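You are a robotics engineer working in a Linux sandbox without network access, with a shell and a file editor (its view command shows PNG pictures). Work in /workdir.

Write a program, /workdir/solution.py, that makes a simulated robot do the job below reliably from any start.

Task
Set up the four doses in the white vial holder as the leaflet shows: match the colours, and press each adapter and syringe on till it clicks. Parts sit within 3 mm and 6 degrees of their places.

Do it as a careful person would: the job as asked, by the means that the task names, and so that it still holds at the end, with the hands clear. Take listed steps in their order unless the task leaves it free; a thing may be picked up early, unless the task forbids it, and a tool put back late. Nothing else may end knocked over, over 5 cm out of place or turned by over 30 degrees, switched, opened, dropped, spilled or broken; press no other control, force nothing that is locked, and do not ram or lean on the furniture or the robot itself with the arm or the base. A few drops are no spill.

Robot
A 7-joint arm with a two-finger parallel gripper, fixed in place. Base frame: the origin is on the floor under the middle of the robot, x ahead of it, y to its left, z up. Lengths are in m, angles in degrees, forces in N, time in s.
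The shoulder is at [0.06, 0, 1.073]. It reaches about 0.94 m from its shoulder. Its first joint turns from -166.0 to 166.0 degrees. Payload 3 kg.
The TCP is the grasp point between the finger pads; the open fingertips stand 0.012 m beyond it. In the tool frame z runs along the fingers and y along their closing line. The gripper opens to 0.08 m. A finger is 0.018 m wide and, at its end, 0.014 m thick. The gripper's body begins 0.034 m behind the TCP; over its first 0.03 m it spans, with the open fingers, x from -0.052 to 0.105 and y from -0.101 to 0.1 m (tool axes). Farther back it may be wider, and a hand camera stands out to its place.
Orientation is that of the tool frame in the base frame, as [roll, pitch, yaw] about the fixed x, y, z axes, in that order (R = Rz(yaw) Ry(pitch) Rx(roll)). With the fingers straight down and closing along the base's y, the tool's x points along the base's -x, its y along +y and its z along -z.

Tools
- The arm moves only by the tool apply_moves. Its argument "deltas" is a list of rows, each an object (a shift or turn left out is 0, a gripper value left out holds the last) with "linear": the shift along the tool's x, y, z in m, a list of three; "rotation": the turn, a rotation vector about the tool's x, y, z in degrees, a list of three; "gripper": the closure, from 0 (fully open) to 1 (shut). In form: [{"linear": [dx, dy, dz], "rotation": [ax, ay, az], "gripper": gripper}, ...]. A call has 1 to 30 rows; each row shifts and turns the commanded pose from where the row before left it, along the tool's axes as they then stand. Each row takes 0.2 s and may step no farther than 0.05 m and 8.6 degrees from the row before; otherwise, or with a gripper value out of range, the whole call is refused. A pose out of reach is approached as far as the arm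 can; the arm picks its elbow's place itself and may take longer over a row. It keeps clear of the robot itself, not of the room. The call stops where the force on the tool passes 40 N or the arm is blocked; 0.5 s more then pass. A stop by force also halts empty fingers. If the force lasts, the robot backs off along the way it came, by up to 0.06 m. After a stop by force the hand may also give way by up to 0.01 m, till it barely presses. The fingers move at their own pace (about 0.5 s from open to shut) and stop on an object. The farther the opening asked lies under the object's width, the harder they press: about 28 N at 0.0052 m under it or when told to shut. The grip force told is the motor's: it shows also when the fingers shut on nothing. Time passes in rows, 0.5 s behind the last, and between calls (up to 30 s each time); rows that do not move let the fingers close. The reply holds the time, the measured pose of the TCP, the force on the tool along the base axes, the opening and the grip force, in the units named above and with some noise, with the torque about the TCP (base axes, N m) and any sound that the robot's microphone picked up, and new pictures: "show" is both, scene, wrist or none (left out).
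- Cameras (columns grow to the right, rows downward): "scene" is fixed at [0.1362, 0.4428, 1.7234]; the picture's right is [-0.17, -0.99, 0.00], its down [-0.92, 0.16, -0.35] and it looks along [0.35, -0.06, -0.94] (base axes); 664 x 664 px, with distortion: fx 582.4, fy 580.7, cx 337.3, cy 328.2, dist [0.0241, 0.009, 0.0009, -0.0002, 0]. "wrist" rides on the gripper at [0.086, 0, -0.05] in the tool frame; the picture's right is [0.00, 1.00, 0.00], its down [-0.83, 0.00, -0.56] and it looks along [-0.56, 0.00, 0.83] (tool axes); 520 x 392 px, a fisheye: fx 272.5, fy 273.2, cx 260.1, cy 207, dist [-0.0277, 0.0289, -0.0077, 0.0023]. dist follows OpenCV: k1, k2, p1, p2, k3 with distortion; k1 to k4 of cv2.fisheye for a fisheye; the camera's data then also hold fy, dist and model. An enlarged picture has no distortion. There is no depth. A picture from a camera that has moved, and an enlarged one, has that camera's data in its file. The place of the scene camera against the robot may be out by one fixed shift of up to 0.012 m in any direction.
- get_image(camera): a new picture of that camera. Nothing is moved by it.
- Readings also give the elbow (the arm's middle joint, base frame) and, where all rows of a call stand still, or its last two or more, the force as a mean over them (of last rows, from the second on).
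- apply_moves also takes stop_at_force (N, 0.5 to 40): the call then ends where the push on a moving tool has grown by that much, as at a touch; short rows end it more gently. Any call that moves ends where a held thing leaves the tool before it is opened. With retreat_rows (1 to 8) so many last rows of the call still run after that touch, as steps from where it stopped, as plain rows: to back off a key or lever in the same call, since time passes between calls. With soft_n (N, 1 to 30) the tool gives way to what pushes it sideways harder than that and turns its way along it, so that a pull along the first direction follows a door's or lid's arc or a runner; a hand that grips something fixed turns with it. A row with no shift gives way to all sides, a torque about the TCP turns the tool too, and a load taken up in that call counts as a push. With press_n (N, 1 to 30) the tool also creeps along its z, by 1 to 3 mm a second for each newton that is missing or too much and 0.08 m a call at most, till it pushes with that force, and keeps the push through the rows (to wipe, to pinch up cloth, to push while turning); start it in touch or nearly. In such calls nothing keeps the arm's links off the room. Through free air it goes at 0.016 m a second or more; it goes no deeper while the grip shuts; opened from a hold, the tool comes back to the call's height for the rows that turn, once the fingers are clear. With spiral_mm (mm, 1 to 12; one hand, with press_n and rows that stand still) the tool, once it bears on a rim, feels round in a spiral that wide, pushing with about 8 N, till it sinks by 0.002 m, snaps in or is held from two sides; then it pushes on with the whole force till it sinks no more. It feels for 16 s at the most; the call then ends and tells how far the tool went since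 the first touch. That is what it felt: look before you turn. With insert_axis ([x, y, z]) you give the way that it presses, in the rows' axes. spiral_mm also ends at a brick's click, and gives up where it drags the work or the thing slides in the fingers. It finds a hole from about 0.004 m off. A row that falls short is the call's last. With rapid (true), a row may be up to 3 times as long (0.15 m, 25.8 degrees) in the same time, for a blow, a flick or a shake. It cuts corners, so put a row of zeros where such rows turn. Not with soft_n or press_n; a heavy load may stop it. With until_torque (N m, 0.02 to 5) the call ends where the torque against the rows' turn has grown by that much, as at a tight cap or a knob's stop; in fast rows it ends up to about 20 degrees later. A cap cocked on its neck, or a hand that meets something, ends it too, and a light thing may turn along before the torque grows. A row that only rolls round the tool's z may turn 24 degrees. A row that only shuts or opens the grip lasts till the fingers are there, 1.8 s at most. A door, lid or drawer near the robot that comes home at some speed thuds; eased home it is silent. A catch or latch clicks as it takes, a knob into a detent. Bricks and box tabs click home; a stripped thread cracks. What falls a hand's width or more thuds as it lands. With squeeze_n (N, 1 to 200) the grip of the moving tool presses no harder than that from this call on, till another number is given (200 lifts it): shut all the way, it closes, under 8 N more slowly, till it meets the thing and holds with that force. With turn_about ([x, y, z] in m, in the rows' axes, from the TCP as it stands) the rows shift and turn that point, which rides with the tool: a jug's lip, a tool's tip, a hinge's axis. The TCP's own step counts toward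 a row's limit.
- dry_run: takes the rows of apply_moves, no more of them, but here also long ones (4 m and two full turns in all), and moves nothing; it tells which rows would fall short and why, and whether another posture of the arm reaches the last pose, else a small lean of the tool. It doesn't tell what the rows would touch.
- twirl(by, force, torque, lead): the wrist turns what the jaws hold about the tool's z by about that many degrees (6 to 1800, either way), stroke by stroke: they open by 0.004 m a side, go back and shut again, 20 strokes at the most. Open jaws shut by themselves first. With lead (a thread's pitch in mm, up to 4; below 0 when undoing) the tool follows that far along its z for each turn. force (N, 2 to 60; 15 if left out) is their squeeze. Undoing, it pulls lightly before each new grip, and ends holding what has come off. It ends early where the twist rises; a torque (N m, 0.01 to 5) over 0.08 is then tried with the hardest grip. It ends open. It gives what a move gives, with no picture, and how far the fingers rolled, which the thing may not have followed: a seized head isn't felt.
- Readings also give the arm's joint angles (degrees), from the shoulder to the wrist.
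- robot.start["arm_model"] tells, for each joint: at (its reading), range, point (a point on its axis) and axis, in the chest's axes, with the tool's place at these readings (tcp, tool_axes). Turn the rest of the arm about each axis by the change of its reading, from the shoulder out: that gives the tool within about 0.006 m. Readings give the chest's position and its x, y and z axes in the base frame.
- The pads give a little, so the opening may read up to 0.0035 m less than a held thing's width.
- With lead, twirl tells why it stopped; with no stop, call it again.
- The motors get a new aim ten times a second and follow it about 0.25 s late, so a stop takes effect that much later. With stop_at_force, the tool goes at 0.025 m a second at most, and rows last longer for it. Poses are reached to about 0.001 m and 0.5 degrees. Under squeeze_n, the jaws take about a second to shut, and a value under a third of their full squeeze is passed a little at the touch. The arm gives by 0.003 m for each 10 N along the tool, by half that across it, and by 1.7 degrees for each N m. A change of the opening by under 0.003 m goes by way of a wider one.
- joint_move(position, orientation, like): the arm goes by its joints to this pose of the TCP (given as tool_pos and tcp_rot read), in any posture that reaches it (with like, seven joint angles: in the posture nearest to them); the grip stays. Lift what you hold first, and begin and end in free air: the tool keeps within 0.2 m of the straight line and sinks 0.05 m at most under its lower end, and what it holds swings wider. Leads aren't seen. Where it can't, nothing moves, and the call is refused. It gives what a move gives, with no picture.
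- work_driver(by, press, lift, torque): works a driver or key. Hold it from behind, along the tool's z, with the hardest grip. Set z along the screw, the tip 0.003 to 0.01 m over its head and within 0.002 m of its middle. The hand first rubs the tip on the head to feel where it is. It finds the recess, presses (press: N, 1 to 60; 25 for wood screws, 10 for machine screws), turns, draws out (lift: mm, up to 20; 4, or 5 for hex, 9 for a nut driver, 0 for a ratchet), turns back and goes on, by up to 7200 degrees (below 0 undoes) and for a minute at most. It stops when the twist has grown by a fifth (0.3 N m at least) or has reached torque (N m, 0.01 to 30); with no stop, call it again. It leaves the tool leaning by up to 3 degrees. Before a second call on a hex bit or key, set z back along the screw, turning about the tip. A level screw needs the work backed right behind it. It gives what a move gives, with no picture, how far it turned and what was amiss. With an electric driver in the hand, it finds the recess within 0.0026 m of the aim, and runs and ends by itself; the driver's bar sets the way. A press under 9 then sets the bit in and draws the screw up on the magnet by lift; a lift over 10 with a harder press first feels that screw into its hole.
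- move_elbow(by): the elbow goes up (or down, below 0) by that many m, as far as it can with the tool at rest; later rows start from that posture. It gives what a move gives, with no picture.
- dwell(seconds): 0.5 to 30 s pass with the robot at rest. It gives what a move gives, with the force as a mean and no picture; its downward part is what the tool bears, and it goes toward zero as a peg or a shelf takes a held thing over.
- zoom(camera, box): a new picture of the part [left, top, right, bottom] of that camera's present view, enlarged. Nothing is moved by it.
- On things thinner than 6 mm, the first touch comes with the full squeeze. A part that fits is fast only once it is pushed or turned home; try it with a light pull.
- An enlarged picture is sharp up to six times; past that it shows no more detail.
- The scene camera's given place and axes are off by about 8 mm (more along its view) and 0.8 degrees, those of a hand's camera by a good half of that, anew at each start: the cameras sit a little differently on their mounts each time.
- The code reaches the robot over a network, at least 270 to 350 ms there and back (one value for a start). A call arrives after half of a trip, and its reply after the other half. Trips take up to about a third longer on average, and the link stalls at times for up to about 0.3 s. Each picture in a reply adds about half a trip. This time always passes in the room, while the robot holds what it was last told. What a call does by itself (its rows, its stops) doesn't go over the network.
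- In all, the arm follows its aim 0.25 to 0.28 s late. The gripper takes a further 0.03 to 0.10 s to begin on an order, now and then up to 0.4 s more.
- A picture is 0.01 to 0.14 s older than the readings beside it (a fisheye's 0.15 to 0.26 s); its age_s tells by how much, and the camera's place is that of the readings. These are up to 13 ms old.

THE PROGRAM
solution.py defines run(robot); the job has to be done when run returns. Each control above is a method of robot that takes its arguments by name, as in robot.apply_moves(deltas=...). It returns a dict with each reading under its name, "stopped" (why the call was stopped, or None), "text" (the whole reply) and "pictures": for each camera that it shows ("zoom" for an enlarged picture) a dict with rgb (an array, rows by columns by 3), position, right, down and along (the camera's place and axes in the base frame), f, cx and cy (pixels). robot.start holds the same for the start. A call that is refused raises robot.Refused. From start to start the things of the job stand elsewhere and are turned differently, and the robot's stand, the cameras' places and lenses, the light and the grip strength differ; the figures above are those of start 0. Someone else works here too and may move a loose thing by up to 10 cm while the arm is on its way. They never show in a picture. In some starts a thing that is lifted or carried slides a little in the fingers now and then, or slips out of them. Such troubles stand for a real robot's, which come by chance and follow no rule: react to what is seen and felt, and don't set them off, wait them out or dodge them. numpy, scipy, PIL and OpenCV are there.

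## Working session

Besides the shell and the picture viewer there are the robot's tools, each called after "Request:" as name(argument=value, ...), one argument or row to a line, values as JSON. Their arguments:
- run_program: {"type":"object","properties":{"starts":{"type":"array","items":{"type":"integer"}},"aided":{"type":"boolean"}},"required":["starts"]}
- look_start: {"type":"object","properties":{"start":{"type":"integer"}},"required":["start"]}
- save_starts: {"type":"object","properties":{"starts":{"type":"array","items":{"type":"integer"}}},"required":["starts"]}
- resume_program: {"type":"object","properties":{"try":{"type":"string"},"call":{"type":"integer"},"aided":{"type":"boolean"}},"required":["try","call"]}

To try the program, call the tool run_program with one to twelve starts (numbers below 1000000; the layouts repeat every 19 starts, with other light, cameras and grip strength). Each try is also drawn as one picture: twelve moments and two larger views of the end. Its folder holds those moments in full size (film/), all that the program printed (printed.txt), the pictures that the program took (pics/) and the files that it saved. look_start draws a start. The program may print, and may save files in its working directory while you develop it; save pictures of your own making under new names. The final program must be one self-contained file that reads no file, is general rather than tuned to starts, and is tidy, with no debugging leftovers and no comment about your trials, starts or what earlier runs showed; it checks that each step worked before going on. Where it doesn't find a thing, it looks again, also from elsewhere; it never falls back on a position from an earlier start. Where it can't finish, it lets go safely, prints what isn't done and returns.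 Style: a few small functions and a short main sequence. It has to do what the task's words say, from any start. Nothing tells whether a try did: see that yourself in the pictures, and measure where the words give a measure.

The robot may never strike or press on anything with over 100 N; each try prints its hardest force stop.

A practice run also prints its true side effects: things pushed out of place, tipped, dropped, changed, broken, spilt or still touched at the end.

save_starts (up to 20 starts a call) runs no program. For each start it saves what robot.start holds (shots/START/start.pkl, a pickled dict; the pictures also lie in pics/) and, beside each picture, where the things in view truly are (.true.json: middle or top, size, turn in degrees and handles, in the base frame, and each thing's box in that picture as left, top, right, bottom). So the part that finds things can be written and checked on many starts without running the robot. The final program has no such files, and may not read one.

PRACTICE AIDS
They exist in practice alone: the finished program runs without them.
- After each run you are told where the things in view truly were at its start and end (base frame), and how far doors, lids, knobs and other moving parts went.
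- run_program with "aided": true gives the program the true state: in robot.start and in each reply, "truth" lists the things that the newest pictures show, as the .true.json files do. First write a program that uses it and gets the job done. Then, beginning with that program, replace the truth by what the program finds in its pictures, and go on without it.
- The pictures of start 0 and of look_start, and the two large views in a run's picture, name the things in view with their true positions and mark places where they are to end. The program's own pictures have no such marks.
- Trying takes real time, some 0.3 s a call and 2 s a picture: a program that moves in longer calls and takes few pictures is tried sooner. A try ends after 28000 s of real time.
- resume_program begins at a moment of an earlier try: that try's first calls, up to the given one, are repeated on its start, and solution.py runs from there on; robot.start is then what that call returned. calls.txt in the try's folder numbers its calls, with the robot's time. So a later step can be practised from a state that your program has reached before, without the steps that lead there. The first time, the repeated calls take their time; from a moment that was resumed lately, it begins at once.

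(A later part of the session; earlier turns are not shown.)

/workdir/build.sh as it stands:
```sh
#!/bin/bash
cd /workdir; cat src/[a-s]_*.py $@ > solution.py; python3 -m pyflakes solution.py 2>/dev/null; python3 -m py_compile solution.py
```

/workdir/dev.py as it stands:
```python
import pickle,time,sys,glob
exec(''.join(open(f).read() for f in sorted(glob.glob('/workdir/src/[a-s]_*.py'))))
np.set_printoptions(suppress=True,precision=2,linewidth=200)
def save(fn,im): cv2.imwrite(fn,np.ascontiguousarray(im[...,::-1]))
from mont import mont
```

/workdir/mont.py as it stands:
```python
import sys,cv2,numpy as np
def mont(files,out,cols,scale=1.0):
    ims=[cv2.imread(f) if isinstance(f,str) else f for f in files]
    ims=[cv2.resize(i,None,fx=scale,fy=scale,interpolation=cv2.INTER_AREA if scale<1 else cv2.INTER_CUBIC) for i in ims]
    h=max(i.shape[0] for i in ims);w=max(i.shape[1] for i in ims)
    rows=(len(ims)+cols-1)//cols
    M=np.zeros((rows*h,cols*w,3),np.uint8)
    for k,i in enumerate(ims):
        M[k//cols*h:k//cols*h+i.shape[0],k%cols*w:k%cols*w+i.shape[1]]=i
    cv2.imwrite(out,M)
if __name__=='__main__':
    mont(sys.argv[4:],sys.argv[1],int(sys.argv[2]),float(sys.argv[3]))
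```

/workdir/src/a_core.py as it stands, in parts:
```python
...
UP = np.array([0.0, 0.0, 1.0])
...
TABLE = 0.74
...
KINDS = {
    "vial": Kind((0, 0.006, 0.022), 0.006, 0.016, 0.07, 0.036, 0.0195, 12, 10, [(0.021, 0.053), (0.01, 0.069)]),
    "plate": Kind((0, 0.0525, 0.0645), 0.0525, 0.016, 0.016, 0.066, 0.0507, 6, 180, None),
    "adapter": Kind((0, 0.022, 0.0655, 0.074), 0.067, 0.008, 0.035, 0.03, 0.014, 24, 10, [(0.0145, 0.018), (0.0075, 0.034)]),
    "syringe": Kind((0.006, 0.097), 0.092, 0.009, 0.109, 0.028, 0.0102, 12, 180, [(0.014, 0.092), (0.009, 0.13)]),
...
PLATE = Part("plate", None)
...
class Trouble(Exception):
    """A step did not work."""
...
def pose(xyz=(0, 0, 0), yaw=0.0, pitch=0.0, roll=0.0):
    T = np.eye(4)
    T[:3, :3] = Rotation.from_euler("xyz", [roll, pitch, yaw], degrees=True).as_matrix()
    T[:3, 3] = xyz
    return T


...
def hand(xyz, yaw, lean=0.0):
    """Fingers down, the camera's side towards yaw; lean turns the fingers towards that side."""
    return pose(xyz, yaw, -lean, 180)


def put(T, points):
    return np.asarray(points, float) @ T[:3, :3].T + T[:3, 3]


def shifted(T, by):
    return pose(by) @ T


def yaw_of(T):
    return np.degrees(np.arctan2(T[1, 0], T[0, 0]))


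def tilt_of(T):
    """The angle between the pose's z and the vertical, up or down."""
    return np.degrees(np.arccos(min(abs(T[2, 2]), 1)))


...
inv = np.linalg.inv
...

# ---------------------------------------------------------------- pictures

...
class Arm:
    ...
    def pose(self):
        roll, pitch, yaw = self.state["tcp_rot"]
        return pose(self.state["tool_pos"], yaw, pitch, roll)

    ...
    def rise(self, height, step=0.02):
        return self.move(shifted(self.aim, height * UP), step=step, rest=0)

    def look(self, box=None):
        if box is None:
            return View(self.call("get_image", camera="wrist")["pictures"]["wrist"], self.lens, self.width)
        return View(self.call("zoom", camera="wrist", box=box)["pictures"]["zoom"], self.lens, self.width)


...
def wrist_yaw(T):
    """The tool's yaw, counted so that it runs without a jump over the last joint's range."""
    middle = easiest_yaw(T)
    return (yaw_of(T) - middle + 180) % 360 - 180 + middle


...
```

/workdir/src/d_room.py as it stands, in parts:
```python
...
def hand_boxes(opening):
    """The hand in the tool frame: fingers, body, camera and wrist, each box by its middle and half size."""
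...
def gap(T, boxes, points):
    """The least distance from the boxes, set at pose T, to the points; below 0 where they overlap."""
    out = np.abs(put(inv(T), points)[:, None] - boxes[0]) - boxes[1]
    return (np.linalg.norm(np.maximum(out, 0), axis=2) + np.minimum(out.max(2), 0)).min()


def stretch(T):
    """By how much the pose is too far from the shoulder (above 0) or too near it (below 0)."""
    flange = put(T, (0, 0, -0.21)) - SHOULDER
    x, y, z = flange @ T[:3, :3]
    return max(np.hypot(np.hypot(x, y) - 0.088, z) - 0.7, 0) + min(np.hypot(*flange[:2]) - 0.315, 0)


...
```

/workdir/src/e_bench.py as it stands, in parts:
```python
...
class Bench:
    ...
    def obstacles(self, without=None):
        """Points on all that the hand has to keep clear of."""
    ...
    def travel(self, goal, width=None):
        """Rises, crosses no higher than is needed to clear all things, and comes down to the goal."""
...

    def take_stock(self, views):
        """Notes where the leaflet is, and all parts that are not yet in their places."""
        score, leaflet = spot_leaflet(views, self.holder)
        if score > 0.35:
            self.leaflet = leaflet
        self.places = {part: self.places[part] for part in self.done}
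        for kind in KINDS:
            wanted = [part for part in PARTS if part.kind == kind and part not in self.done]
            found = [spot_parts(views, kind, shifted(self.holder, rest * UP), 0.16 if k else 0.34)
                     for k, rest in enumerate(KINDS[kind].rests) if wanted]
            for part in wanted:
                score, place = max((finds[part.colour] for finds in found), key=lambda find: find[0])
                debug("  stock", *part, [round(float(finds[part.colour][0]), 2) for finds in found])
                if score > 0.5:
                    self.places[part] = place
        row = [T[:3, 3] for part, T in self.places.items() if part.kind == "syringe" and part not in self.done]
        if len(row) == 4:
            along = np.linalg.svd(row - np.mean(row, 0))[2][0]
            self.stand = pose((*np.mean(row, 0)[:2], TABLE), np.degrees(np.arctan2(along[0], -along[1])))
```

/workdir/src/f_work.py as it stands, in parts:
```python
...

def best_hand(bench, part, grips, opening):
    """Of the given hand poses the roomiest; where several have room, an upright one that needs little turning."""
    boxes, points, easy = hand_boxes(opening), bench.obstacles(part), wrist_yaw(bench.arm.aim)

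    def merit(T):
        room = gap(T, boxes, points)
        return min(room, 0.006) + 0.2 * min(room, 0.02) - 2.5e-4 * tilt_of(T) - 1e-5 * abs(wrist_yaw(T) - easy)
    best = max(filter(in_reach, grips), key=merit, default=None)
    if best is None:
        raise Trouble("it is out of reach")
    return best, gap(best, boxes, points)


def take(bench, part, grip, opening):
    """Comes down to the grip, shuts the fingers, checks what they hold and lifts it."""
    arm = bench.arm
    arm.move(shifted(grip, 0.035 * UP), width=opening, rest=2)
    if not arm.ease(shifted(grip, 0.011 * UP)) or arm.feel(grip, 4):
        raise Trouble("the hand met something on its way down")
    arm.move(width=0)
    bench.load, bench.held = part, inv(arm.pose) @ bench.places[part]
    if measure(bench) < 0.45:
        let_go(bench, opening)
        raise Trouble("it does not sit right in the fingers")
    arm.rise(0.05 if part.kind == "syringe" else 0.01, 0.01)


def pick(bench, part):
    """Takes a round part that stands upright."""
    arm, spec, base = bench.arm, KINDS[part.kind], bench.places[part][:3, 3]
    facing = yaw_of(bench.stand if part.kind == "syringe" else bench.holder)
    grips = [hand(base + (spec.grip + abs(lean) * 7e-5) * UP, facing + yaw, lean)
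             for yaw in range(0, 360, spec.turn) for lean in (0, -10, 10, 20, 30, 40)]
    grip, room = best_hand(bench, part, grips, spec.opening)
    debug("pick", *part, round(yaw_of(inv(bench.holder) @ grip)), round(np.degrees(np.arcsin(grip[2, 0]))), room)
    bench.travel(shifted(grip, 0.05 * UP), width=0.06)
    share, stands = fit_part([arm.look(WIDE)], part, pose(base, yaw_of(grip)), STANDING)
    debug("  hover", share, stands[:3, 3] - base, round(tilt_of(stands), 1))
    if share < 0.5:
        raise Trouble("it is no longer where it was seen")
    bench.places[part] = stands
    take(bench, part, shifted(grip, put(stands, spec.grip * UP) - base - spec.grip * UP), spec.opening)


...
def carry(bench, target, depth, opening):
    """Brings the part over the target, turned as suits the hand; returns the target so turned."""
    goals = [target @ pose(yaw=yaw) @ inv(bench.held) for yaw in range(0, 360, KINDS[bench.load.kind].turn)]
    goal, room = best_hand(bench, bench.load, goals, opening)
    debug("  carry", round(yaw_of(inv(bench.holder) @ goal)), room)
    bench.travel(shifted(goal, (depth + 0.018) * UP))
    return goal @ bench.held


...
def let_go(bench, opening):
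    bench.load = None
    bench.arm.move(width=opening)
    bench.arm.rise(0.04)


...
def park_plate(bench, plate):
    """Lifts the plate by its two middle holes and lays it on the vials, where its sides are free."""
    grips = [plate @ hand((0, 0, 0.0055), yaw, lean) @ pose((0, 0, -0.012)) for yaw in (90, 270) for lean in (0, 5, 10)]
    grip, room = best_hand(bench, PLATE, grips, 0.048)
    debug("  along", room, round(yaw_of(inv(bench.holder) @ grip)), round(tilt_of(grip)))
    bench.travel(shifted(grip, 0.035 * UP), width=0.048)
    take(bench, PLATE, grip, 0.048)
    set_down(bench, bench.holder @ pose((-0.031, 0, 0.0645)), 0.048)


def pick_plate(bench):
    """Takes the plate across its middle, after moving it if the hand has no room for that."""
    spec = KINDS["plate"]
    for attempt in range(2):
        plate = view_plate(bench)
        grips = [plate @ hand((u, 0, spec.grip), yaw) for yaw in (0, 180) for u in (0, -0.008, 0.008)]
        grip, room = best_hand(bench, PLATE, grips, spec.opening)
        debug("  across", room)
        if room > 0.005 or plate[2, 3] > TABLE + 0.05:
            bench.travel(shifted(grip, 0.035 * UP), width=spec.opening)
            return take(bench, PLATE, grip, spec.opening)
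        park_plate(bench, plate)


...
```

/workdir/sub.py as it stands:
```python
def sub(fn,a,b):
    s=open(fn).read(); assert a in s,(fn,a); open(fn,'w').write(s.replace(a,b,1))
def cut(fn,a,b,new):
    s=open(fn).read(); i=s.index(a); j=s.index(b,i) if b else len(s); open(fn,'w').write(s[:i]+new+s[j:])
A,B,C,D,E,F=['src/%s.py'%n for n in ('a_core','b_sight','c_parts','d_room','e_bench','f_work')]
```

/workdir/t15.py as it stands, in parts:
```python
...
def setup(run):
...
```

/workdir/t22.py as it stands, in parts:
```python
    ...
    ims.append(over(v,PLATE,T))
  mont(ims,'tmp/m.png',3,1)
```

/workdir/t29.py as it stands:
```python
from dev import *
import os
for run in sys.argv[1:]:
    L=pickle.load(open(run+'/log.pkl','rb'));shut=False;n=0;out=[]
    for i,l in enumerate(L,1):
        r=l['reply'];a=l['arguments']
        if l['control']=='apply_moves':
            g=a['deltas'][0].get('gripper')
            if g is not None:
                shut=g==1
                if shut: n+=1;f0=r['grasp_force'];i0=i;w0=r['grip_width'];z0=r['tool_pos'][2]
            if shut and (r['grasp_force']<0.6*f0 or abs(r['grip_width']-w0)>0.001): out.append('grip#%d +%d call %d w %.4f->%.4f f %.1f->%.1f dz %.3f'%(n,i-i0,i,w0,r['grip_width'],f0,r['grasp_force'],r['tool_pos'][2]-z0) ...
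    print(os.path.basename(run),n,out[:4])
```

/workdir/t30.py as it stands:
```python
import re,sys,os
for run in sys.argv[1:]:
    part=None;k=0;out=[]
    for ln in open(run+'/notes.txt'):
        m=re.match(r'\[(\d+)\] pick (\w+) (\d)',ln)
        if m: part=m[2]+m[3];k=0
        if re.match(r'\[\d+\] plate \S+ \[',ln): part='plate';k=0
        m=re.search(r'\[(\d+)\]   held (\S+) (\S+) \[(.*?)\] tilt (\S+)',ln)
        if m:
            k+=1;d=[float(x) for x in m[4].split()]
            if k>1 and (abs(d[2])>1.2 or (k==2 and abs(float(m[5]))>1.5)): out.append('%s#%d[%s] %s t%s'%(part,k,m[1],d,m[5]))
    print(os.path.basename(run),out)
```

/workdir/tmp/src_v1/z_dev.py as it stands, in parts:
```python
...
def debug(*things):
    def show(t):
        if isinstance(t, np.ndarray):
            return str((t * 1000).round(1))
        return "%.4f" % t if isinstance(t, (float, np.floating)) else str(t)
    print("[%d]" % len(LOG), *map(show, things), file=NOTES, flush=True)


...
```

```bash
cd /workdir; cp -r src tmp/src_v2; cat > e1.py <<'E'
from sub import *
sub(A,'0.006, 0.016, 0.07, 0.036,','0.006, 0.016, 0.067, 0.036,')
sub(A,'0.0525, 0.016, 0.016, 0.066,','0.0525, 0.016, 0.0145, 0.066,')
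sub(A,'0.067, 0.008, 0.035, 0.03,','0.067, 0.008, 0.033, 0.03,')
sub(D,'z) - 0.7, 0)','z) - 0.708, 0)')
cut(F,'def best_hand','def take','''def best_hand(bench, part, grips, opening):
    """Of the hand poses in reach, the roomiest and its room; where several have room, one that needs little turning."""
    boxes, points, easy = hand_boxes(opening), bench.obstacles(part), wrist_yaw(bench.arm.aim)

    def merit(T):
        room = gap(T, boxes, points)
        return min(room, 0.006) + 0.2 * min(room, 0.02) - 2.5e-4 * tilt_of(T) - 1e-5 * abs(wrist_yaw(T) - easy)
    best = max(filter(in_reach, grips), key=merit, default=None)
    return (None, -1) if best is None else (best, gap(best, boxes, points))


''')
sub(F,'''    arm.rise(0.05 if part.kind == "syringe" else 0.01, 0.01)
''','''    arm.rise(0.05 if part.kind == "syringe" else 0.01, 0.01)
    if arm.state["grasp_force"] < 5 or not bench.holding:
        let_go(bench, opening)
        raise Trouble("it slipped out")
''')
sub(F,'''    debug("pick", *part''','''    if grip is None:
        raise Trouble("it is out of reach")
    debug("pick", *part''')
sub(F,'''    debug("  carry", round''','''    if goal is None:
        raise Trouble("its place is out of reach")
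    debug("  carry", round''')
cut(F,'    grips = [plate @ hand((0, 0, 0.0055)','    bench.travel(shifted(grip, 0.035 * UP), width=0.048)','''    for pairs in ((0,), (0, -0.062, 0.062)):
        grips = [plate @ hand((u, 0, 0.0055), yaw, lean) @ pose((0, 0, -0.012))
                 for u in pairs for yaw in (90, 270) for lean in (0, 5, 10, -5, -10)]
        grip, room = best_hand(bench, PLATE, grips, 0.048)
        if room > 0.003:
            break
    if room < 0:
        raise Trouble("there is no room to take it")
    debug("  along", room, round(yaw_of(inv(bench.holder) @ grip)), round(tilt_of(grip)), put(inv(plate), grip[:3, 3]))
''')
sub(F,'''        grips = [plate @ hand((u, 0, spec.grip), yaw) for''','''        height = spec.grip if plate[2, 3] < TABLE + 0.05 else 0.008
        grips = [plate @ hand((u, 0, height), yaw) for''')
E
python e1.py && ./build.sh src/z_dev.py; python - <<'E'
import pickle
L=pickle.load(open('/workdir/tmp/layouts.pkl','rb'));print(type(L),len(L)); k=list(L)[0] if isinstance(L,dict) else 0; print(str(L[k])[:900])
E
```

```text
<class 'dict'> 19
(array([[ 0.70710678,  0.70710678,  0.        ,  0.455     ],
       [-0.70710678,  0.70710678,  0.        ,  0.455     ],
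       [ 0.        ,  0.        ,  1.        ,  0.74      ],
       [ 0.        ,  0.        ,  0.        ,  1.        ]]), {'neck plate': {'name': 'neck plate', 'centre': [0.534, 0.578, 0.746], 'size': [0.282, 0.051, 0.013], 'yaw': -44.0, 'tilt': 0, 'foot_top_z': [0.74, 0.753], 'box': [170, 259, 293, 399]}, 'blue band vial': {'name': 'blue band vial', 'centre': [0.343, 0.455, 0.775], 'size': [0.042, 0.042, 0.069], 'yaw': -144.0, 'tilt': 0, 'foot_top_z': [0.74, 0.809], 'box': [304, 402, 331, 434]}, 'red band vial': {'name': 'red band vial', 'centre': [0.198, 0.53, 0.775], 'size': [0.042, 0.042, 0.069], 'yaw': -67.0, 'tilt': 0, 'foot_top_z': [0.74, 0.809], 'box': [268, 503, 298, 534]}, 'green band vial': {'name': 'green band vial', 'centre': [0.389, 0.726, 0.775], 'si
```

Request:
run_program(
  starts=[12,14,16,17,18,30,31,32],
  aided=true,
)

```text
start 12: the program ran to its end; ended at 586 s after 325 calls; force stops 1, the hardest at 40 N; side effects: none; picture: runs/019_start12/film.png
truly, at the start (base frame, m): neck plate middle [0.461, 0.671, 0.746], turned -58.0 degrees; blue band vial middle [0.224, 0.765, 0.775], turned 139.0 degrees; red band vial middle [0.353, 0.44, 0.775], turned 21.0 degrees; green band vial middle [0.318, 0.809, 0.775], turned 88.0 degrees; yellow band vial middle [0.131, 0.699, 0.775], turned 134.0 degrees; blue vial adapter middle [0.168, 0.603, 0.757], turned 38.0 degrees; blue band syringe middle [0.585, 0.502, 0.811], turned -45.0 degrees; red vial adapter middle [0.412, 0.345, 0.757], turned -127.0 degrees; red band syringe middle [0.507, 0.423, 0.811], turned -45.0 degrees; green vial adapter middle [0.208, 0.487, 0.757], turned 55.0 degrees; green band syringe middle [0.547, 0.462, 0.811], turned -45.0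 degrees; yellow vial adapter middle [0.274, 0.518, 0.757], turned 76.0 degrees; yellow band syringe middle [0.466, 0.382, 0.811], turned -45.0 degrees
truly, at the end (base frame, m): neck plate middle [0.352, 0.578, 0.799], turned -45.0 degrees; blue band vial middle [0.285, 0.644, 0.781], turned 140.0 degrees; red band vial middle [0.329, 0.6, 0.781], turned 22.0 degrees; green band vial middle [0.373, 0.556, 0.781], turned 17.0 degrees; yellow band vial middle [0.416, 0.512, 0.781], turned 144.0 degrees; blue vial adapter middle [0.285, 0.644, 0.824], turned 38.0 degrees; blue band syringe middle [0.286, 0.643, 0.897], turned 135.0 degrees; red vial adapter middle [0.329, 0.6, 0.824], turned -124.0 degrees; red band syringe middle [0.329, 0.599, 0.897], turned -45.0 degrees; green vial adapter middle [0.373, 0.556, 0.824], turned 54.0 degrees; green band syringe middle [0.373, 0.556, 0.897], turned -45.0 degrees; yellow vial adapter middle [0.416, 0.512, 0.824], turned 55.0 degrees; yellow band syringe middle [0.417, 0.512, 0.897], turned -45.0 degrees; syringe stand middle [0.525, 0.442, 0.76], turned -45.0 degrees
truly, parts that move: left spill locker door turns from 0 (shut) to 105 (open) degrees: 0 at the start, 0 to 0 on the way, 0 at the end; brown ward carton right top flap turns from 90 (shut) to 0 (open) degrees: -0 at the start, -0 to -0 on the way, -0 at the end; brown ward carton right wall turns from 90 (shut) to 0 (open) degrees: 2 at the start, 2 to 2 on the way, 2 at the end; brown ward carton right bottom flap turns from 90 (shut) to 0 (open) degrees: -0 at the start, -0 to -0 on the way, -0 at the end
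adapter 1 it slipped out

start 14: the program ran to its end; ended at 692 s after 356 calls; force stops 1, the hardest at 40 N; side effects: none; picture: runs/019_start14/film.png
truly, at the start (base frame, m): neck plate middle [0.532, 0.605, 0.746], turned -42.0 degrees; blue band vial middle [0.284, 0.327, 0.775], turned -1.0 degrees; red band vial middle [0.262, 0.426, 0.775], turned 131.0 degrees; green band vial middle [0.308, 0.712, 0.775], turned 108.0 degrees; yellow band vial middle [0.205, 0.625, 0.775], turned 69.0 degrees; blue vial adapter middle [0.461, 0.351, 0.757], turned 105.0 degrees; blue band syringe middle [0.58, 0.368, 0.811], turned -41.0 degrees; red vial adapter middle [0.308, 0.497, 0.757], turned 48.0 degrees; red band syringe middle [0.509, 0.284, 0.811], turned -41.0 degrees; green vial adapter middle [0.263, 0.575, 0.757], turned 172.0 degrees; green band syringe middle [0.546, 0.326, 0.811], turned -41.0 degrees; yellow vial adapter middle [0.157, 0.572, 0.757], turned -17.0 degrees; yellow band syringe middle [0.471, 0.241, 0.811], turned -41.0 degrees; syringe stand middle [0.526, 0.305, 0.76], turned -41.0 degrees
truly, at the end (base frame, m): neck plate middle [0.422, 0.508, 0.799], turned -45.0 degrees; blue band vial middle [0.356, 0.573, 0.781], turned 0.0 degrees; red band vial middle [0.4, 0.529, 0.781], turned 131.0 degrees; green band vial middle [0.444, 0.485, 0.781], turned 107.0 degrees; yellow band vial middle [0.487, 0.441, 0.781], turned -84.0 degrees; blue vial adapter middle [0.356, 0.573, 0.824], turned 106.0 degrees; blue band syringe middle [0.356, 0.572, 0.897], turned 134.0 degrees; red vial adapter middle [0.4, 0.529, 0.824], turned 48.0 degrees; red band syringe middle [0.401, 0.529, 0.897], turned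 -45.0 degrees; green vial adapter middle [0.444, 0.485, 0.824], turned 171.0 degrees; green band syringe middle [0.444, 0.485, 0.897], turned -46.0 degrees; yellow vial adapter middle [0.487, 0.441, 0.824], turned -29.0 degrees; yellow band syringe middle [0.488, 0.441, 0.897], turned -45.0 degrees; syringe stand middle [0.525, 0.304, 0.76], turned -41.0 degrees
truly, parts that move: left spill locker door turns from 0 (shut) to 105 (open) degrees: 0 at the start, 0 to 0 on the way, 0 at the end; brown ward carton right top flap turns from 90 (shut) to 0 (open) degrees: -0 at the start, -0 to -0 on the way, -0 at the end; brown ward carton right wall turns from 90 (shut) to 0 (open) degrees: 2 at the start, 2 to 2 on the way, 2 at the end; brown ward carton right bottom flap turns from 90 (shut) to 0 (open) degrees: -0 at the start, -0 to -0 on the way, -0 at the end
adapter 0 the hand met something on its way down
adapter 0 the hand met something on its way down

start 16: the program ran to its end; ended at 603 s after 332 calls; force stops 1, the hardest at 40 N; side effects: none; picture: runs/019_start16/film.png
truly, at the start (base frame, m): neck plate middle [0.371, 0.565, 0.746], turned -45.0 degrees; blue band vial middle [0.002, 0.483, 0.775], turned 74.0 degrees; red band vial middle [0.069, 0.558, 0.775], turned -19.0 degrees; green band vial middle [0.169, 0.62, 0.775], turned -25.0 degrees; yellow band vial middle [0.144, 0.338, 0.775], turned -105.0 degrees; blue vial adapter middle [0.262, 0.397, 0.757], turned -54.0 degrees; blue band syringe middle [0.51, 0.387, 0.811], turned -42.0 degrees; red vial adapter middle [0.227, 0.465, 0.757], turned -7.0 degrees; red band syringe middle [0.436, 0.305, 0.811], turned -42.0 degrees; green vial adapter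 middle [0.12, 0.423, 0.757], turned 141.0 degrees; green band syringe middle [0.474, 0.346, 0.811], turned -42.0 degrees; yellow vial adapter middle [0.323, 0.338, 0.757], turned 166.0 degrees; yellow band syringe middle [0.397, 0.263, 0.811], turned -42.0 degrees; syringe stand middle [0.453, 0.325, 0.76], turned -42.0 degrees; left spill locker door middle [0.807, 0.262, 0.925], turned to 0.0 degrees (shut 0.0, open 105.0)
truly, at the end (base frame, m): neck plate middle [0.316, 0.472, 0.799], turned -45.0 degrees; blue band vial middle [0.25, 0.537, 0.781], turned 76.0 degrees; red band vial middle [0.294, 0.494, 0.781], turned -19.0 degrees; green band vial middle [0.337, 0.45, 0.781], turned -25.0 degrees; yellow band vial middle [0.381, 0.406, 0.781], turned 109.0 degrees; blue vial adapter middle [0.25, 0.537, 0.824], turned -34.0 degrees; blue band syringe middle [0.25, 0.537, 0.897], turned -45.0 degrees; red vial adapter middle [0.294, 0.494, 0.824], turned -8.0 degrees; red band syringe middle [0.294, 0.493, 0.897], turned -45.0 degrees; green vial adapter middle [0.337, 0.45, 0.824], turned 140.0 degrees; green band syringe middle [0.338, 0.449, 0.897], turned -45.0 degrees; yellow vial adapter middle [0.381, 0.406, 0.824], turned 175.0 degrees; yellow band syringe middle [0.382, 0.406, 0.897], turned -45.0 degrees; syringe stand middle [0.453, 0.325, 0.76], turned -43.0 degrees; dose leaflet middle [0.442, 0.738, 0.873], turned -43.0 degrees
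truly, parts that move: left spill locker door turns from 0 (shut) to 105 (open) degrees: 0 at the start, 0 to 0 on the way, 0 at the end; brown ward carton right bottom flap turns from 90 (shut) to 0 (open) degrees: -0 at the start, -0 to -0 on the way, -0 at the end; brown ward carton right wall turns from 90 (shut) to 0 (open) degrees: 2 at the start, 2 to 2 on the way, 2 at the end
adapter 3 it slipped out

start 17: the program ran to its end; ended at 538 s after 298 calls; force stops 1, the hardest at 40 N; side effects: none; picture: runs/019_start17/film.png
truly, at the start (base frame, m): neck plate middle [0.427, 0.453, 0.746], turned -43.0 degrees; blue band vial middle [0.243, 0.53, 0.775], turned 133.0 degrees; red band vial middle [0.121, 0.487, 0.775], turned -74.0 degrees; green band vial middle [0.274, 0.6, 0.775], turned -180.0 degrees; yellow band vial middle [0.2, 0.468, 0.775], turned -37.0 degrees; blue vial adapter middle [0.277, 0.315, 0.757], turned 31.0 degrees; blue band syringe middle [0.559, 0.29, 0.811], turned -41.0 degrees; red vial adapter middle [0.293, 0.253, 0.757], turned 180.0 degrees; red band syringe middle [0.488, 0.205, 0.811], turned -41.0 degrees; green vial adapter middle [0.211, 0.279, 0.757], turned -127.0 degrees; green band syringe middle [0.525, 0.247, 0.811], turned -41.0 degrees; yellow vial adapter middle [0.193, 0.391, 0.757], turned 58.0 degrees; yellow band syringe middle [0.45, 0.162, 0.811], turned -41.0 degrees; red tape gun middle [0.062, 0.626, 0.769], turned 55.0 degrees; dose leaflet middle [0.499, 0.635, 0.873], turned -53.0 degrees; syringe stand middle [0.505, 0.226, 0.76], turned -40.0 degrees
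truly, at the end (base frame, m): neck plate middle [0.351, 0.366, 0.799], turned -45.0 degrees; blue band vial middle [0.285, 0.431, 0.781], turned 136.0 degrees; red band vial middle [0.329, 0.387, 0.781], turned -71.0 degrees; green band vial middle [0.372, 0.344, 0.781], turned 179.0 degrees; yellow band vial middle [0.417, 0.3, 0.781], turned 161.0 degrees; blue vial adapter middle [0.285, 0.431, 0.824], turned 51.0 degrees; blue band syringe middle [0.286, 0.431, 0.897], turned 137.0 degrees; red vial adapter middle [0.329, 0.387, 0.824], turned -179.0 degrees; red band syringe middle [0.33, 0.386, 0.897], turned -43.0 degrees; green vial adapter middle [0.372, 0.344, 0.824], turned -127.0 degrees; green band syringe middle [0.373, 0.343, 0.897], turned -43.0 degrees; yellow vial adapter middle [0.417, 0.3, 0.824], turned 29.0 degrees; yellow band syringe middle [0.418, 0.3, 0.897], turned -43.0 degrees; syringe stand middle [0.505, 0.226, 0.76], turned -41.0 degrees
truly, parts that move: left spill locker door turns from 0 (shut) to 105 (open) degrees: 0 at the start, 0 to 0 on the way, 0 at the end; brown ward carton right wall turns from 90 (shut) to 0 (open) degrees: 2 at the start, 2 to 2 on the way, 2 at the end; brown ward carton right bottom flap turns from 90 (shut) to 0 (open) degrees: -0 at the start, -0 to -0 on the way, -0 at the end

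start 18: the program ran to its end; ended at 567 s after 308 calls; force stops 2, the hardest at 40 N; side effects: none; picture: runs/019_start18/film.png
truly, at the start (base frame, m): neck plate middle [0.438, 0.614, 0.746], turned -56.0 degrees; blue band vial middle [0.271, 0.623, 0.775], turned 16.0 degrees; red band vial middle [0.354, 0.339, 0.775], turned -11.0 degrees; green band vial middle [0.22, 0.547, 0.775], turned 108.0 degrees; yellow band vial middle [0.127, 0.484, 0.775], turned 111.0 degrees; blue vial adapter middle [0.31, 0.444, 0.757], turned -158.0 degrees; blue band syringe middle [0.587, 0.399, 0.811], turned -34.0 degrees; red vial adapter middle [0.242, 0.392, 0.757], turned -41.0 degrees; red band syringe middle [0.526, 0.307, 0.811], turned -34.0 degrees; green vial adapter middle [0.415, 0.181, 0.757], turned -17.0 degrees; green band syringe middle [0.557, 0.354, 0.811], turned -34.0 degrees; yellow vial adapter middle [0.379, 0.256, 0.757], turned 118.0 degrees; yellow band syringe middle [0.493, 0.26, 0.811], turned -34.0 degrees; syringe stand middle [0.54, 0.33, 0.76], turned -34.0 degrees
truly, at the end (base frame, m): neck plate middle [0.387, 0.472, 0.799], turned -45.0 degrees; blue band vial middle [0.32, 0.538, 0.781], turned 19.0 degrees; red band vial middle [0.364, 0.493, 0.781], turned -11.0 degrees; green band vial middle [0.408, 0.45, 0.781], turned 110.0 degrees; yellow band vial middle [0.452, 0.406, 0.781], turned -42.0 degrees; blue vial adapter middle [0.321, 0.538, 0.824], turned -158.0 degrees; blue band syringe middle [0.321, 0.537, 0.897], turned 133.0 degrees; red vial adapter middle [0.364, 0.493, 0.824], turned -40.0 degrees; red band syringe middle [0.365, 0.493, 0.897], turned -46.0 degrees; green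 vial adapter middle [0.408, 0.45, 0.824], turned -18.0 degrees; green band syringe middle [0.409, 0.45, 0.897], turned -47.0 degrees; yellow vial adapter middle [0.452, 0.406, 0.824], turned 76.0 degrees; yellow band syringe middle [0.453, 0.406, 0.897], turned -47.0 degrees; syringe stand middle [0.54, 0.33, 0.76], turned -34.0 degrees
truly, parts that move: left spill locker door turns from 0 (shut) to 105 (open) degrees: 0 at the start, 0 to 0 on the way, 0 at the end; brown ward carton right bottom flap turns from 90 (shut) to 0 (open) degrees: -0 at the start, -0 to -0 on the way, -0 at the end; brown ward carton right wall turns from 90 (shut) to 0 (open) degrees: 2 at the start, 2 to 2 on the way, 2 at the end
plate None the hand met something on its way down

start 30: the program ran to its end; ended at 563 s after 298 calls; force stops 0; side effects: none; picture: runs/019_start30/film.png
truly, at the start (base frame, m): neck plate middle [0.463, 0.535, 0.746], turned -43.0 degrees; blue band vial middle [0.345, 0.773, 0.775], turned -1.0 degrees; red band vial middle [0.12, 0.555, 0.775], turned 93.0 degrees; green band vial middle [0.238, 0.48, 0.775], turned -51.0 degrees; yellow band vial middle [0.094, 0.475, 0.775], turned -179.0 degrees; blue vial adapter middle [0.275, 0.677, 0.757], turned 34.0 degrees; blue band syringe middle [0.619, 0.401, 0.811], turned -47.0 degrees; red vial adapter middle [0.351, 0.414, 0.757], turned -93.0 degrees; red band syringe middle [0.539, 0.325, 0.811], turned -47.0 degrees; green vial adapter middle [0.251, 0.6, 0.757], turned -75.0 degrees; green band syringe middle [0.58, 0.363, 0.811], turned -47.0 degrees; yellow vial adapter middle [0.391, 0.261, 0.757], turned -55.0 degrees; yellow band syringe middle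 [0.497, 0.286, 0.811], turned -47.0 degrees; syringe stand middle [0.558, 0.344, 0.76], turned -47.0 degrees; left spill locker door middle [0.878, 0.262, 0.925], turned to 0.0 degrees (shut 0.0, open 105.0)
truly, at the end (base frame, m): neck plate middle [0.387, 0.472, 0.799], turned -45.0 degrees; blue band vial middle [0.321, 0.537, 0.781], turned 38.0 degrees; red band vial middle [0.365, 0.494, 0.781], turned 92.0 degrees; green band vial middle [0.408, 0.45, 0.781], turned -51.0 degrees; yellow band vial middle [0.452, 0.406, 0.781], turned 42.0 degrees; blue vial adapter middle [0.321, 0.537, 0.824], turned 35.0 degrees; blue band syringe middle [0.321, 0.537, 0.897], turned 135.0 degrees; red vial adapter middle [0.365, 0.494, 0.824], turned -94.0 degrees; red band syringe middle [0.365, 0.494, 0.897], turned -45.0 degrees; green vial adapter middle [0.408, 0.45, 0.824], turned -75.0 degrees; green band syringe middle [0.408, 0.449, 0.897], turned -45.0 degrees; yellow vial adapter middle [0.452, 0.406, 0.824], turned -56.0 degrees; yellow band syringe middle [0.453, 0.406, 0.897], turned -45.0 degrees; syringe stand middle [0.558, 0.344, 0.76], turned -47.0 degrees
truly, parts that move: left spill locker door turns from 0 (shut) to 105 (open) degrees: 0 at the start, 0 to 0 on the way, 0 at the end; brown ward carton right top flap turns from 90 (shut) to 0 (open) degrees: -0 at the start, -0 to -0 on the way, -0 at the end; brown ward carton right bottom flap turns from 90 (shut) to 0 (open) degrees: -0 at the start, -0 to -0 on the way, -0 at the end; brown ward carton right wall turns from 90 (shut) to 0 (open) degrees: 2 at the start, 2 to 2 on the way, 2 at the end

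start 31: the program ran to its end; ended at 540 s after 305 calls; force stops 0; side effects: none; picture: runs/019_start31/film.png
truly, at the start (base frame, m): neck plate middle [0.461, 0.671, 0.746], turned -58.0 degrees; blue band vial middle [0.224, 0.765, 0.775], turned 139.0 degrees; red band vial middle [0.353, 0.44, 0.775], turned 21.0 degrees; green band vial middle [0.318, 0.809, 0.775], turned 88.0 degrees; yellow band vial middle [0.131, 0.699, 0.775], turned 134.0 degrees; blue vial adapter middle [0.168, 0.603, 0.757], turned 38.0 degrees; blue band syringe middle [0.585, 0.502, 0.811], turned -45.0 degrees; red vial adapter middle [0.412, 0.345, 0.757], turned -127.0 degrees; red band syringe middle [0.507, 0.423, 0.811], turned -45.0 degrees; green vial adapter middle [0.208, 0.487, 0.757], turned 55.0 degrees; green band syringe middle [0.547, 0.462, 0.811], turned -45.0 degrees; yellow vial adapter middle [0.274, 0.518, 0.757], turned 76.0 degrees; yellow band syringe middle [0.466, 0.382, 0.811], turned -45.0 degrees; red tape gun middle [0.062, 0.838, 0.769], turned 55.0 degrees
truly, at the end (base frame, m): neck plate middle [0.351, 0.578, 0.799], turned -45.0 degrees; blue band vial middle [0.285, 0.643, 0.781], turned 137.0 degrees; red band vial middle [0.329, 0.6, 0.781], turned 23.0 degrees; green band vial middle [0.373, 0.556, 0.781], turned 29.0 degrees; yellow band vial middle [0.417, 0.511, 0.781], turned -56.0 degrees; blue vial adapter middle [0.285, 0.643, 0.824], turned 38.0 degrees; blue band syringe middle [0.286, 0.643, 0.897], turned -44.0 degrees; red vial adapter middle [0.329, 0.6, 0.824], turned -124.0 degrees; red band syringe middle [0.33, 0.599, 0.897], turned -44.0 degrees; green vial adapter middle [0.373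, 0.556, 0.824], turned 57.0 degrees; green band syringe middle [0.374, 0.555, 0.897], turned -44.0 degrees; yellow vial adapter middle [0.417, 0.511, 0.824], turned 76.0 degrees; yellow band syringe middle [0.417, 0.511, 0.897], turned -44.0 degrees; syringe stand middle [0.525, 0.442, 0.76], turned -45.0 degrees
truly, parts that move: left spill locker door turns from 0 (shut) to 105 (open) degrees: 0 at the start, 0 to 0 on the way, 0 at the end; brown ward carton right top flap turns from 90 (shut) to 0 (open) degrees: -0 at the start, -0 to -0 on the way, -0 at the end; brown ward carton right wall turns from 90 (shut) to 0 (open) degrees: 2 at the start, 2 to 2 on the way, 2 at the end; brown ward carton right bottom flap turns from 90 (shut) to 0 (open) degrees: -0 at the start, -0 to -0 on the way, -0 at the end

start 32: the program ran to its end; ended at 554 s after 298 calls; force stops 0; side effects: none; picture: runs/019_start32/film.png
truly, at the start (base frame, m): neck plate middle [0.428, 0.452, 0.746], turned -43.0 degrees; blue band vial middle [0.116, 0.476, 0.775], turned 68.0 degrees; red band vial middle [0.073, 0.417, 0.775], turned 145.0 degrees; green band vial middle [0.263, 0.597, 0.775], turned 19.0 degrees; yellow band vial middle [0.188, 0.316, 0.775], turned 132.0 degrees; blue vial adapter middle [0.147, 0.396, 0.757], turned -102.0 degrees; blue band syringe middle [0.56, 0.288, 0.811], turned -39.0 degrees; red vial adapter middle [0.373, 0.242, 0.757], turned -42.0 degrees; red band syringe middle [0.491, 0.201, 0.811], turned -39.0 degrees; green vial adapter middle [0.333, 0.303, 0.757], turned -178.0 degrees; green band syringe middle [0.527, 0.245, 0.811], turned -39.0 degrees; yellow vial adapter middle [0.292, 0.166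, 0.757], turned -85.0 degrees; yellow band syringe middle [0.455, 0.157, 0.811], turned -39.0 degrees; syringe stand middle [0.507, 0.223, 0.76], turned -39.0 degrees; dose leaflet middle [0.556, 0.558, 0.873], turned -47.0 degrees
truly, at the end (base frame, m): neck plate middle [0.352, 0.366, 0.799], turned -45.0 degrees; blue band vial middle [0.285, 0.431, 0.781], turned 70.0 degrees; red band vial middle [0.329, 0.388, 0.781], turned 149.0 degrees; green band vial middle [0.373, 0.344, 0.781], turned 19.0 degrees; yellow band vial middle [0.417, 0.3, 0.781], turned -16.0 degrees; blue vial adapter middle [0.285, 0.431, 0.824], turned -100.0 degrees; blue band syringe middle [0.285, 0.431, 0.897], turned 134.0 degrees; red vial adapter middle [0.329, 0.388, 0.824], turned -42.0 degrees; red band syringe middle [0.33, 0.387, 0.897], turned -45.0 degrees; green vial adapter middle [0.373, 0.344, 0.824], turned -179.0 degrees; green band syringe middle [0.374, 0.343, 0.897], turned -46.0 degrees; yellow vial adapter middle [0.417, 0.3, 0.824], turned -124.0 degrees; yellow band syringe middle [0.417, 0.3, 0.897], turned -46.0 degrees; syringe stand middle [0.508, 0.223, 0.76], turned -39.0 degrees; dose leaflet middle [0.556, 0.558, 0.873], turned -47.0 degrees
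truly, parts that move: left spill locker door turns from 0 (shut) to 105 (open) degrees: 0 at the start, 0 to 0 on the way, 0 at the end; brown ward carton right wall turns from 90 (shut) to 0 (open) degrees: 2 at the start, 2 to 2 on the way, 2 at the end; brown ward carton right bottom flap turns from 90 (shut) to 0 (open) degrees: -0 at the start, -0 to -0 on the way, -0 at the end
```

```bash
cd /workdir; python rep.py runs/019_start*; python t29.py runs/019_*; python t30.py runs/019_*; for s in 12 14 17 18; do grep -B4 -A3 "STOP" runs/019_start$s/notes.txt | grep -v stock | cut -c1-130; echo; done
```

```text
019_start12 OK worst [np.float64(1.3), 1] calls 325 t 584.9
   [167] STOP stopped in row 1: the force on the tool passed its limit at 40 N (the readings are from after the stop); the commanded pose is now the measured one
   [171] TROUBLE adapter 1 it slipped out
   extra presses 1
019_start14 OK worst [np.float64(1.7), 1] calls 356 t 690.8
   [137]   held 0.0509 0.5400 [ 3.4 -1.5  0.1] tilt -0.1
   [140]   held 0.0509 0.8200 [-4.2  0.  -0.1] tilt -0.2
   [161] TROUBLE adapter 0 the hand met something on its way down
   [183] TROUBLE adapter 0 the hand met something on its way down
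   extra presses 3
019_start16 OK worst [np.float64(1.2), 1] calls 332 t 602.1
   [212] STOP stopped in row 1: the force on the tool passed its limit at 40 N (the readings are from after the stop); the commanded pose is now the measured one
   [216] TROUBLE adapter 3 it slipped out
   extra presses 2
019_start17 OK worst [np.float64(1.4), 1] calls 298 t 536.9
   [186] STOP stopped in row 1: the force on the tool passed its limit at 40 N (the readings are from after the stop); the commanded pose is now the measured one
   extra presses 1
019_start18 OK worst [np.float64(2.0), 1] calls 308 t 566.3
   [103] neck plate moved [ 53. -51.   0.] tilt 0 (last seen 102)
   [108] TROUBLE plate None the hand met something on its way down
   [177] STOP stopped in row 1: the force on the tool passed its limit at 40 N (the readings are from after the stop); the commanded pose is now the measured one
   [196] STOP stopped in row 1: the force on the tool passed its limit at 40 N (the readings are from after the stop); the commanded pose is now the measured one
   extra presses 1
019_start30 OK worst [np.float64(1.6), 1] calls 298 t 562.0
   extra presses 1
019_start31 OK worst [np.float64(1.5), 1] calls 305 t 538.7
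   extra presses 2
019_start32 OK worst [np.float64(1.0), 1] calls 298 t 552.7
   extra presses 1
019_start12 15 ['grip#8 +2 call 169 w 0.0142->0.0146 f 26.8->1.4 dz 0.009']
019_start14 14 []
019_start16 15 ['grip#10 +2 call 214 w 0.0136->0.0145 f 31.2->1.7 dz 0.009']
019_start17 14 []
019_start18 13 ['grip#7 +2 call 179 w 0.0144->0.0150 f 41.4->6.0 dz 0.009', 'grip#7 +3 call 180 w 0.0144->0.0150 f 41.4->6.8 dz 0.092', 'grip#7 +5 call 182 w 0.0144->0.0150 f 41.4->6.7 dz 0.088', 'grip#7 +6 call 183 w 0.0144->0.0150 f 41.4->6.6 dz 0.084']
019_start30 14 []
019_start31 14 []
019_start32 14 []
019_start12 []
019_start14 []
019_start16 []
019_start17 []
019_start18 []
019_start30 []
019_start31 []
019_start32 ['adapter2#2[190] [0.1, 0.0, 0.8] t2.8']
[157]   held 0.0144 0.9800 [ 0.4 -0.2  0. ] tilt -0.9
[157]   pressed [ 0.8  1.4 -0.5] 1.3000 ['snap']
[159] pick adapter 1 -90 -10 0.0080
[161]   hover 1.0000 [ 1.1 -0.2 -0.2] 0.7000
[167] STOP stopped in row 1: the force on the tool passed its limit at 40 N (the readings are from after the stop); the commanded 
[168]   held 0.0142 0.9500 [ 0.6 -0.8  0.3] tilt -1.8
[171] TROUBLE adapter 1 it slipped out


[176]   held 0.0139 0.9100 [ 0.8 -0.1  0.1] tilt -1.5
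[176]   pressed [ 0.4  0.2 -0.6] 1.3000 ['snap']
[178] pick adapter 2 -60 0 0.0567
[180]   hover 0.9167 [-0.2 -0.4 -0.2] 0.9000
[186] STOP stopped in row 1: the force on the tool passed its limit at 40 N (the readings are from after the stop); the commanded 
[187]   held 0.0139 0.9000 [ 0.5 -0.3 -0.3] tilt -1.9
[188]   carry -60 0.0137
[190]   held 0.0139 0.9100 [-0.2  0.  -0.1] tilt 0.1

[167]   held 0.0138 0.9800 [0.5 0.1 0.1] tilt -0.9
[167]   pressed [-1.8 -0.8 -0.8] 0.7000 ['snap']
[169] pick adapter 1 -90 0 0.0841
[171]   hover 0.9271 [0.7 1.3 0.1] 1.1000
[177] STOP stopped in row 1: the force on the tool passed its limit at 40 N (the readings are from after the stop); the commanded 
[178]   held 0.0144 0.8500 [0.7 0.1 0. ] tilt -2.3
[179]   carry -90 0.0141
[181]   held 0.0150 0.9200 [-0.6  0.2 -0.4] tilt 0.2
--
[186]   held 0.0147 0.9900 [ 1.1 -0.4  0.9] tilt -1.4
[186]   pressed [-1.2 -1.4 -0.7] 0.9000 ['snap']
[188] pick adapter 2 -90 0 0.0330
[190]   hover 0.9479 [ 1.5 -0.3 -0.3] 1.1000
[196] STOP stopped in row 1: the force on the tool passed its limit at 40 N (the readings are from after the stop); the commanded 
[197]   held 0.0139 0.9500 [0.5 0.8 0.1] tilt -2.3
[198]   carry -90 0.0136
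[200]   held 0.0139 0.8200 [-0.8  0.1 -0.2] tilt 1.2
```

```bash
cd /workdir; cat > t31.py <<'E'
from dev import *
L=pickle.load(open(sys.argv[1]+'/log.pkl','rb'))
for i in range(int(sys.argv[2])-1,min(len(L),int(sys.argv[3]))):
    l=L[i];r=l['reply']
    if 'tool_pos' in r:
        print(i+1,len(l['arguments'].get('deltas',[])),l['arguments'].get('stop_at_force',''),'aim',(l.get('after',l['aim'])[:3,3]*1000).round(1),'pos',np.array(r['tool_pos'])*1000,r['tcp_rot'][:2],'F',r['force'],r['grip_width'],r['grasp_force'],(r['stopped'] or '')[:60],r.get('heard',''))
E
python t31.py runs/019_start12 165 171; python t31.py runs/019_start18 175 180; python t31.py runs/019_start14 155 161;  grep -v stock runs/019_start14/notes.txt | sed -n '/^\[102\]/,/^\[20/p' | cut -c1-120
```

```text
165 2 5 aim [411.  345.2 784.5] pos [411.6 344.6 785.1] [-179.9, 9.7] F [-0.6, 0.4, 0.3] 0.0304 0.1  
166 5 4 aim [411.  345.2 773.5] pos [411.2 345.5 773.5] [-179.9, 10.2] F [0.4, 0.1, -0.3] 0.0304 0.1  
167 1  aim [410.6 345.3 774. ] pos [410.6 345.3 774. ] [-179.9, 10.2] F [-0.3, -0.2, 2.3] 0.0142 26.8 stopped in row 1: the force on the tool passed its limit at  
169 2  aim [410.6 345.3 784. ] pos [410.5 346.  783.4] [-179.9, 10.2] F [0.7, 0.3, 0.5] 0.0146 1.4  
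170 1  aim [410.6 345.3 784. ] pos [410.6 346.1 783.4] [-179.9, 10.2] F [-0.2, -0.4, -0.3] 0.0298 0.0  
171 3  aim [410.6 345.3 824. ] pos [410.8 345.  823.2] [-179.9, 10.2] F [-0.2, -0.3, -0.1] 0.0298 0.2  
175 2 5 aim [241.7 391.1 784.1] pos [242.4 391.3 783.4] [179.6, 0.3] F [0.7, -0.6, -0.6] 0.0294 0.0  
176 5 4 aim [241.7 391.1 773.1] pos [241.  390.6 772.3] [-179.8, -0.1] F [0.1, 0.5, -1.2] 0.0294 0.0  
177 1  aim [240.7 391.1 774.5] pos [240.7 391.1 774.5] [-179.8, -0.1] F [-0.3, 0.5, -0.5] 0.0144 41.4 stopped in row 1: the force on the tool passed its limit at  
179 2  aim [240.7 391.1 784.5] pos [240.6 391.5 783.3] [-179.8, -0.1] F [0.5, -0.5, 0.1] 0.015 6.0  
180 10  aim [363.8 492.2 867.3] pos [365.1 492.8 866.5] [179.8, 1.4] F [-0.7, 0.4, 0.2] 0.015 6.8  
155 25  aim [460.9 349.5 823. ] pos [461.7 347.4 822.5] [-180.0, 0.0] F [-0.3, -1.0, 0.3] 0.06 0.0  
157 3  aim [461.  350.7 808.2] pos [461.  349.  808.5] [-179.9, 0.0] F [-0.3, 1.2, -0.5] 0.0298 0.0  
158 3 5 aim [461.  350.7 800.4] pos [461.7 351.6 800.3] [-179.9, 0.0] F [-0.1, -0.4, 1.1] 0.0298 0.1  
159 3 5 aim [461.  350.7 792.2] pos [461.5 350.9 791.5] [-180.0, 0.0] F [-0.3, -0.3, -0.1] 0.0298 0.1  
160 2 5 aim [461.  350.7 784.2] pos [461.5 351.1 784.5] [-179.9, 0.0] F [0.3, 0.4, -0.1] 0.0298 0.0  
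161 5 4 aim [460.4 350.4 780.2] pos [460.4 350.4 780.2] [179.9, 0.0] F [-0.2, -0.4, 0.3] 0.0298 0.2 stopped in row 4: the force on the tool changed by as much a 
```

```bash
cd /workdir; sed -i 's/0.067, 0.008, 0.033, 0.03,/0.067, 0.008, 0.035, 0.03,/' src/a_core.py; grep -v stock runs/019_start14/notes.txt | awk -F'[][]' '$2>=100 && $2<=215' | cut -c1-110; python t31.py runs/019_start14 181 183; head -1 runs/019_start14/notes.txt
```

```text
[100]   held 0.0194 0.9900 [0.1 0.  0.1] tilt -0.0
[103]   over [-0.4  0.3]
[105]   held 0.0194 1.0000 [ 0.1  0.  -0.1] tilt -0.3
[105]   pressed [ 0.4 -0.3 -0.1] 0.4000 []
[109] plate 0.9783 [532.4 604.3 740. ] -42.3053 [-0.5  0.3  0. ]
[109]   across 0.0022
[109]   along 0.0229 -87 0 [-0.   0.  17.5]
[117]   held 0.0429 0.6800 [ 0.4 -0.1 -0.5] tilt 0.1
[118]   carry -90 -0.0045
[120]   held 0.0429 0.6500 [ 0.  -0.2  0.1] tilt -0.1
[123]   over [0.4 0.6]
[125]   held 0.0429 0.6700 [-0.   0.   0.1] tilt 0.1
[125]   pressed [-2.1  0.5  0.2] 0.1000 []
[129] plate 0.8261 [401.3 528.6 804.5] -45.0923 [ 0.6  0.3 -0. ]
[129]   across -0.0068
[137]   again 0.3974 0.5373
[137]   held 0.0509 0.5400 [ 3.4 -1.5  0.1] tilt -0.1
[138]   carry 0 -0.0037
[140]   again 0.4627 0.8235
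[140]   held 0.0509 0.8200 [-4.2  0.  -0.1] tilt -0.2
[143]   over [-0.3 -0.2]
[145]   held 0.0509 0.7000 [0.3 0.  0.1] tilt -0.1
[145]   pressed [0.2 0.3 4.4] 0.5000 []
[147]   held 0.0509 0.8100 [-0.3 -0.   0. ] tilt 0.1
[150]   over [-0.4  1. ]
[152]   held 0.0509 0.6700 [-0.1 -0.   0.1] tilt 0.2
[152]   pressed [-0.1  0.2 -0.3] 0.3000 []
[154] pick adapter 0 -170 0 -0.0060
[156]   hover 0.9271 [0.6 0.9 0.2] 0.9000
[161] TROUBLE adapter 0 the hand met something on its way down
[176] pick adapter 0 -170 0 -0.0060
[178]   hover 0.9167 [0.4 0.8 0.1] 1.0000
[183] TROUBLE adapter 0 the hand met something on its way down
[198] pick adapter 0 -130 0 -0.0063
[200]   hover 0.9375 [-0.9 -0.8  0.3] 1.0000
[207]   held 0.0144 0.9800 [ 1.1 -0.6 -0.5] tilt -2.1
[208]   carry -130 0.0136
[210]   held 0.0144 0.9800 [-0.2  0.  -0.2] tilt -0.1
[213]   over [1.1 0.3]
[215]   held 0.0144 0.9600 [0.9 0.2 0.2] tilt -1.5
[215]   pressed [-0.2 -1.6 -0.7] 1.2000 ['snap']
181 2 5 aim [460.8 350.6 791.4] pos [460.5 349.8 792.8] [179.9, -0.1] F [-0.5, -0.9, -0.3] 0.0297 0.1  
182 3 5 aim [460.8 350.6 784.1] pos [460.7 351.3 783.9] [-179.7, 0.1] F [0.0, 0.0, 0.2] 0.0297 0.1  
183 5 4 aim [460.4 350.9 780.6] pos [460.4 350.9 780.6] [-179.9, 0.1] F [-0.3, 0.0, -0.2] 0.0297 0.0 stopped in row 3: the force on the tool passed its limit at  
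[24] holder [422.6 506.4 740. ] -44.9838 0.0001 [-4.6 -0.1 -0.7 -4.9  1.2 -7.5]
```

```bash
cd /workdir; cat > t32.py <<'E'
from t22 import *
L,lens,H=setup('runs/019_start14')
for n in('blue vial adapter','syringe stand','yellow band syringe','red band syringe'):
    t=[t for l in L[:24] for t in l['reply'].get('truth',[]) if t['name']==n][-1];print(n,put(inv(H),t['centre'])*1000,t['size'])
ims=[L[i-1]['reply']['pictures'][k]['rgb'][...,::-1] for i,k in((163+1,'wrist'),(156,'zoom'),(137,'zoom'),(140,'zoom')) if 'pictures' in L[i-1]['reply'] and k in L[i-1]['reply']['pictures']]
print(len(ims),[i for i in range(160,178) if L[i-1]['control']=='get_image'])
ims=[L[166]['reply']['pictures']['wrist']['rgb'][...,::-1] if L[166]['control']=='get_image' else L[167]['reply']['pictures']['wrist']['rgb'][...,::-1]]+ims[-3:]
mont(ims,'tmp/m.png',4,0.8)
E
python t32.py
```

```text
blue vial adapter [137.02 -82.81  17.  ] [0.029, 0.029, 0.034]
syringe stand [215.52 -69.4   20.  ] [0.06, 0.22, 0.04]
yellow band syringe [ 221.86 -153.55   71.  ] [0.028, 0.018, 0.13]
red band syringe [218.34 -96.27  71.  ] [0.028, 0.018, 0.13]
4 [164, 166, 168, 170, 172, 174, 176]
```

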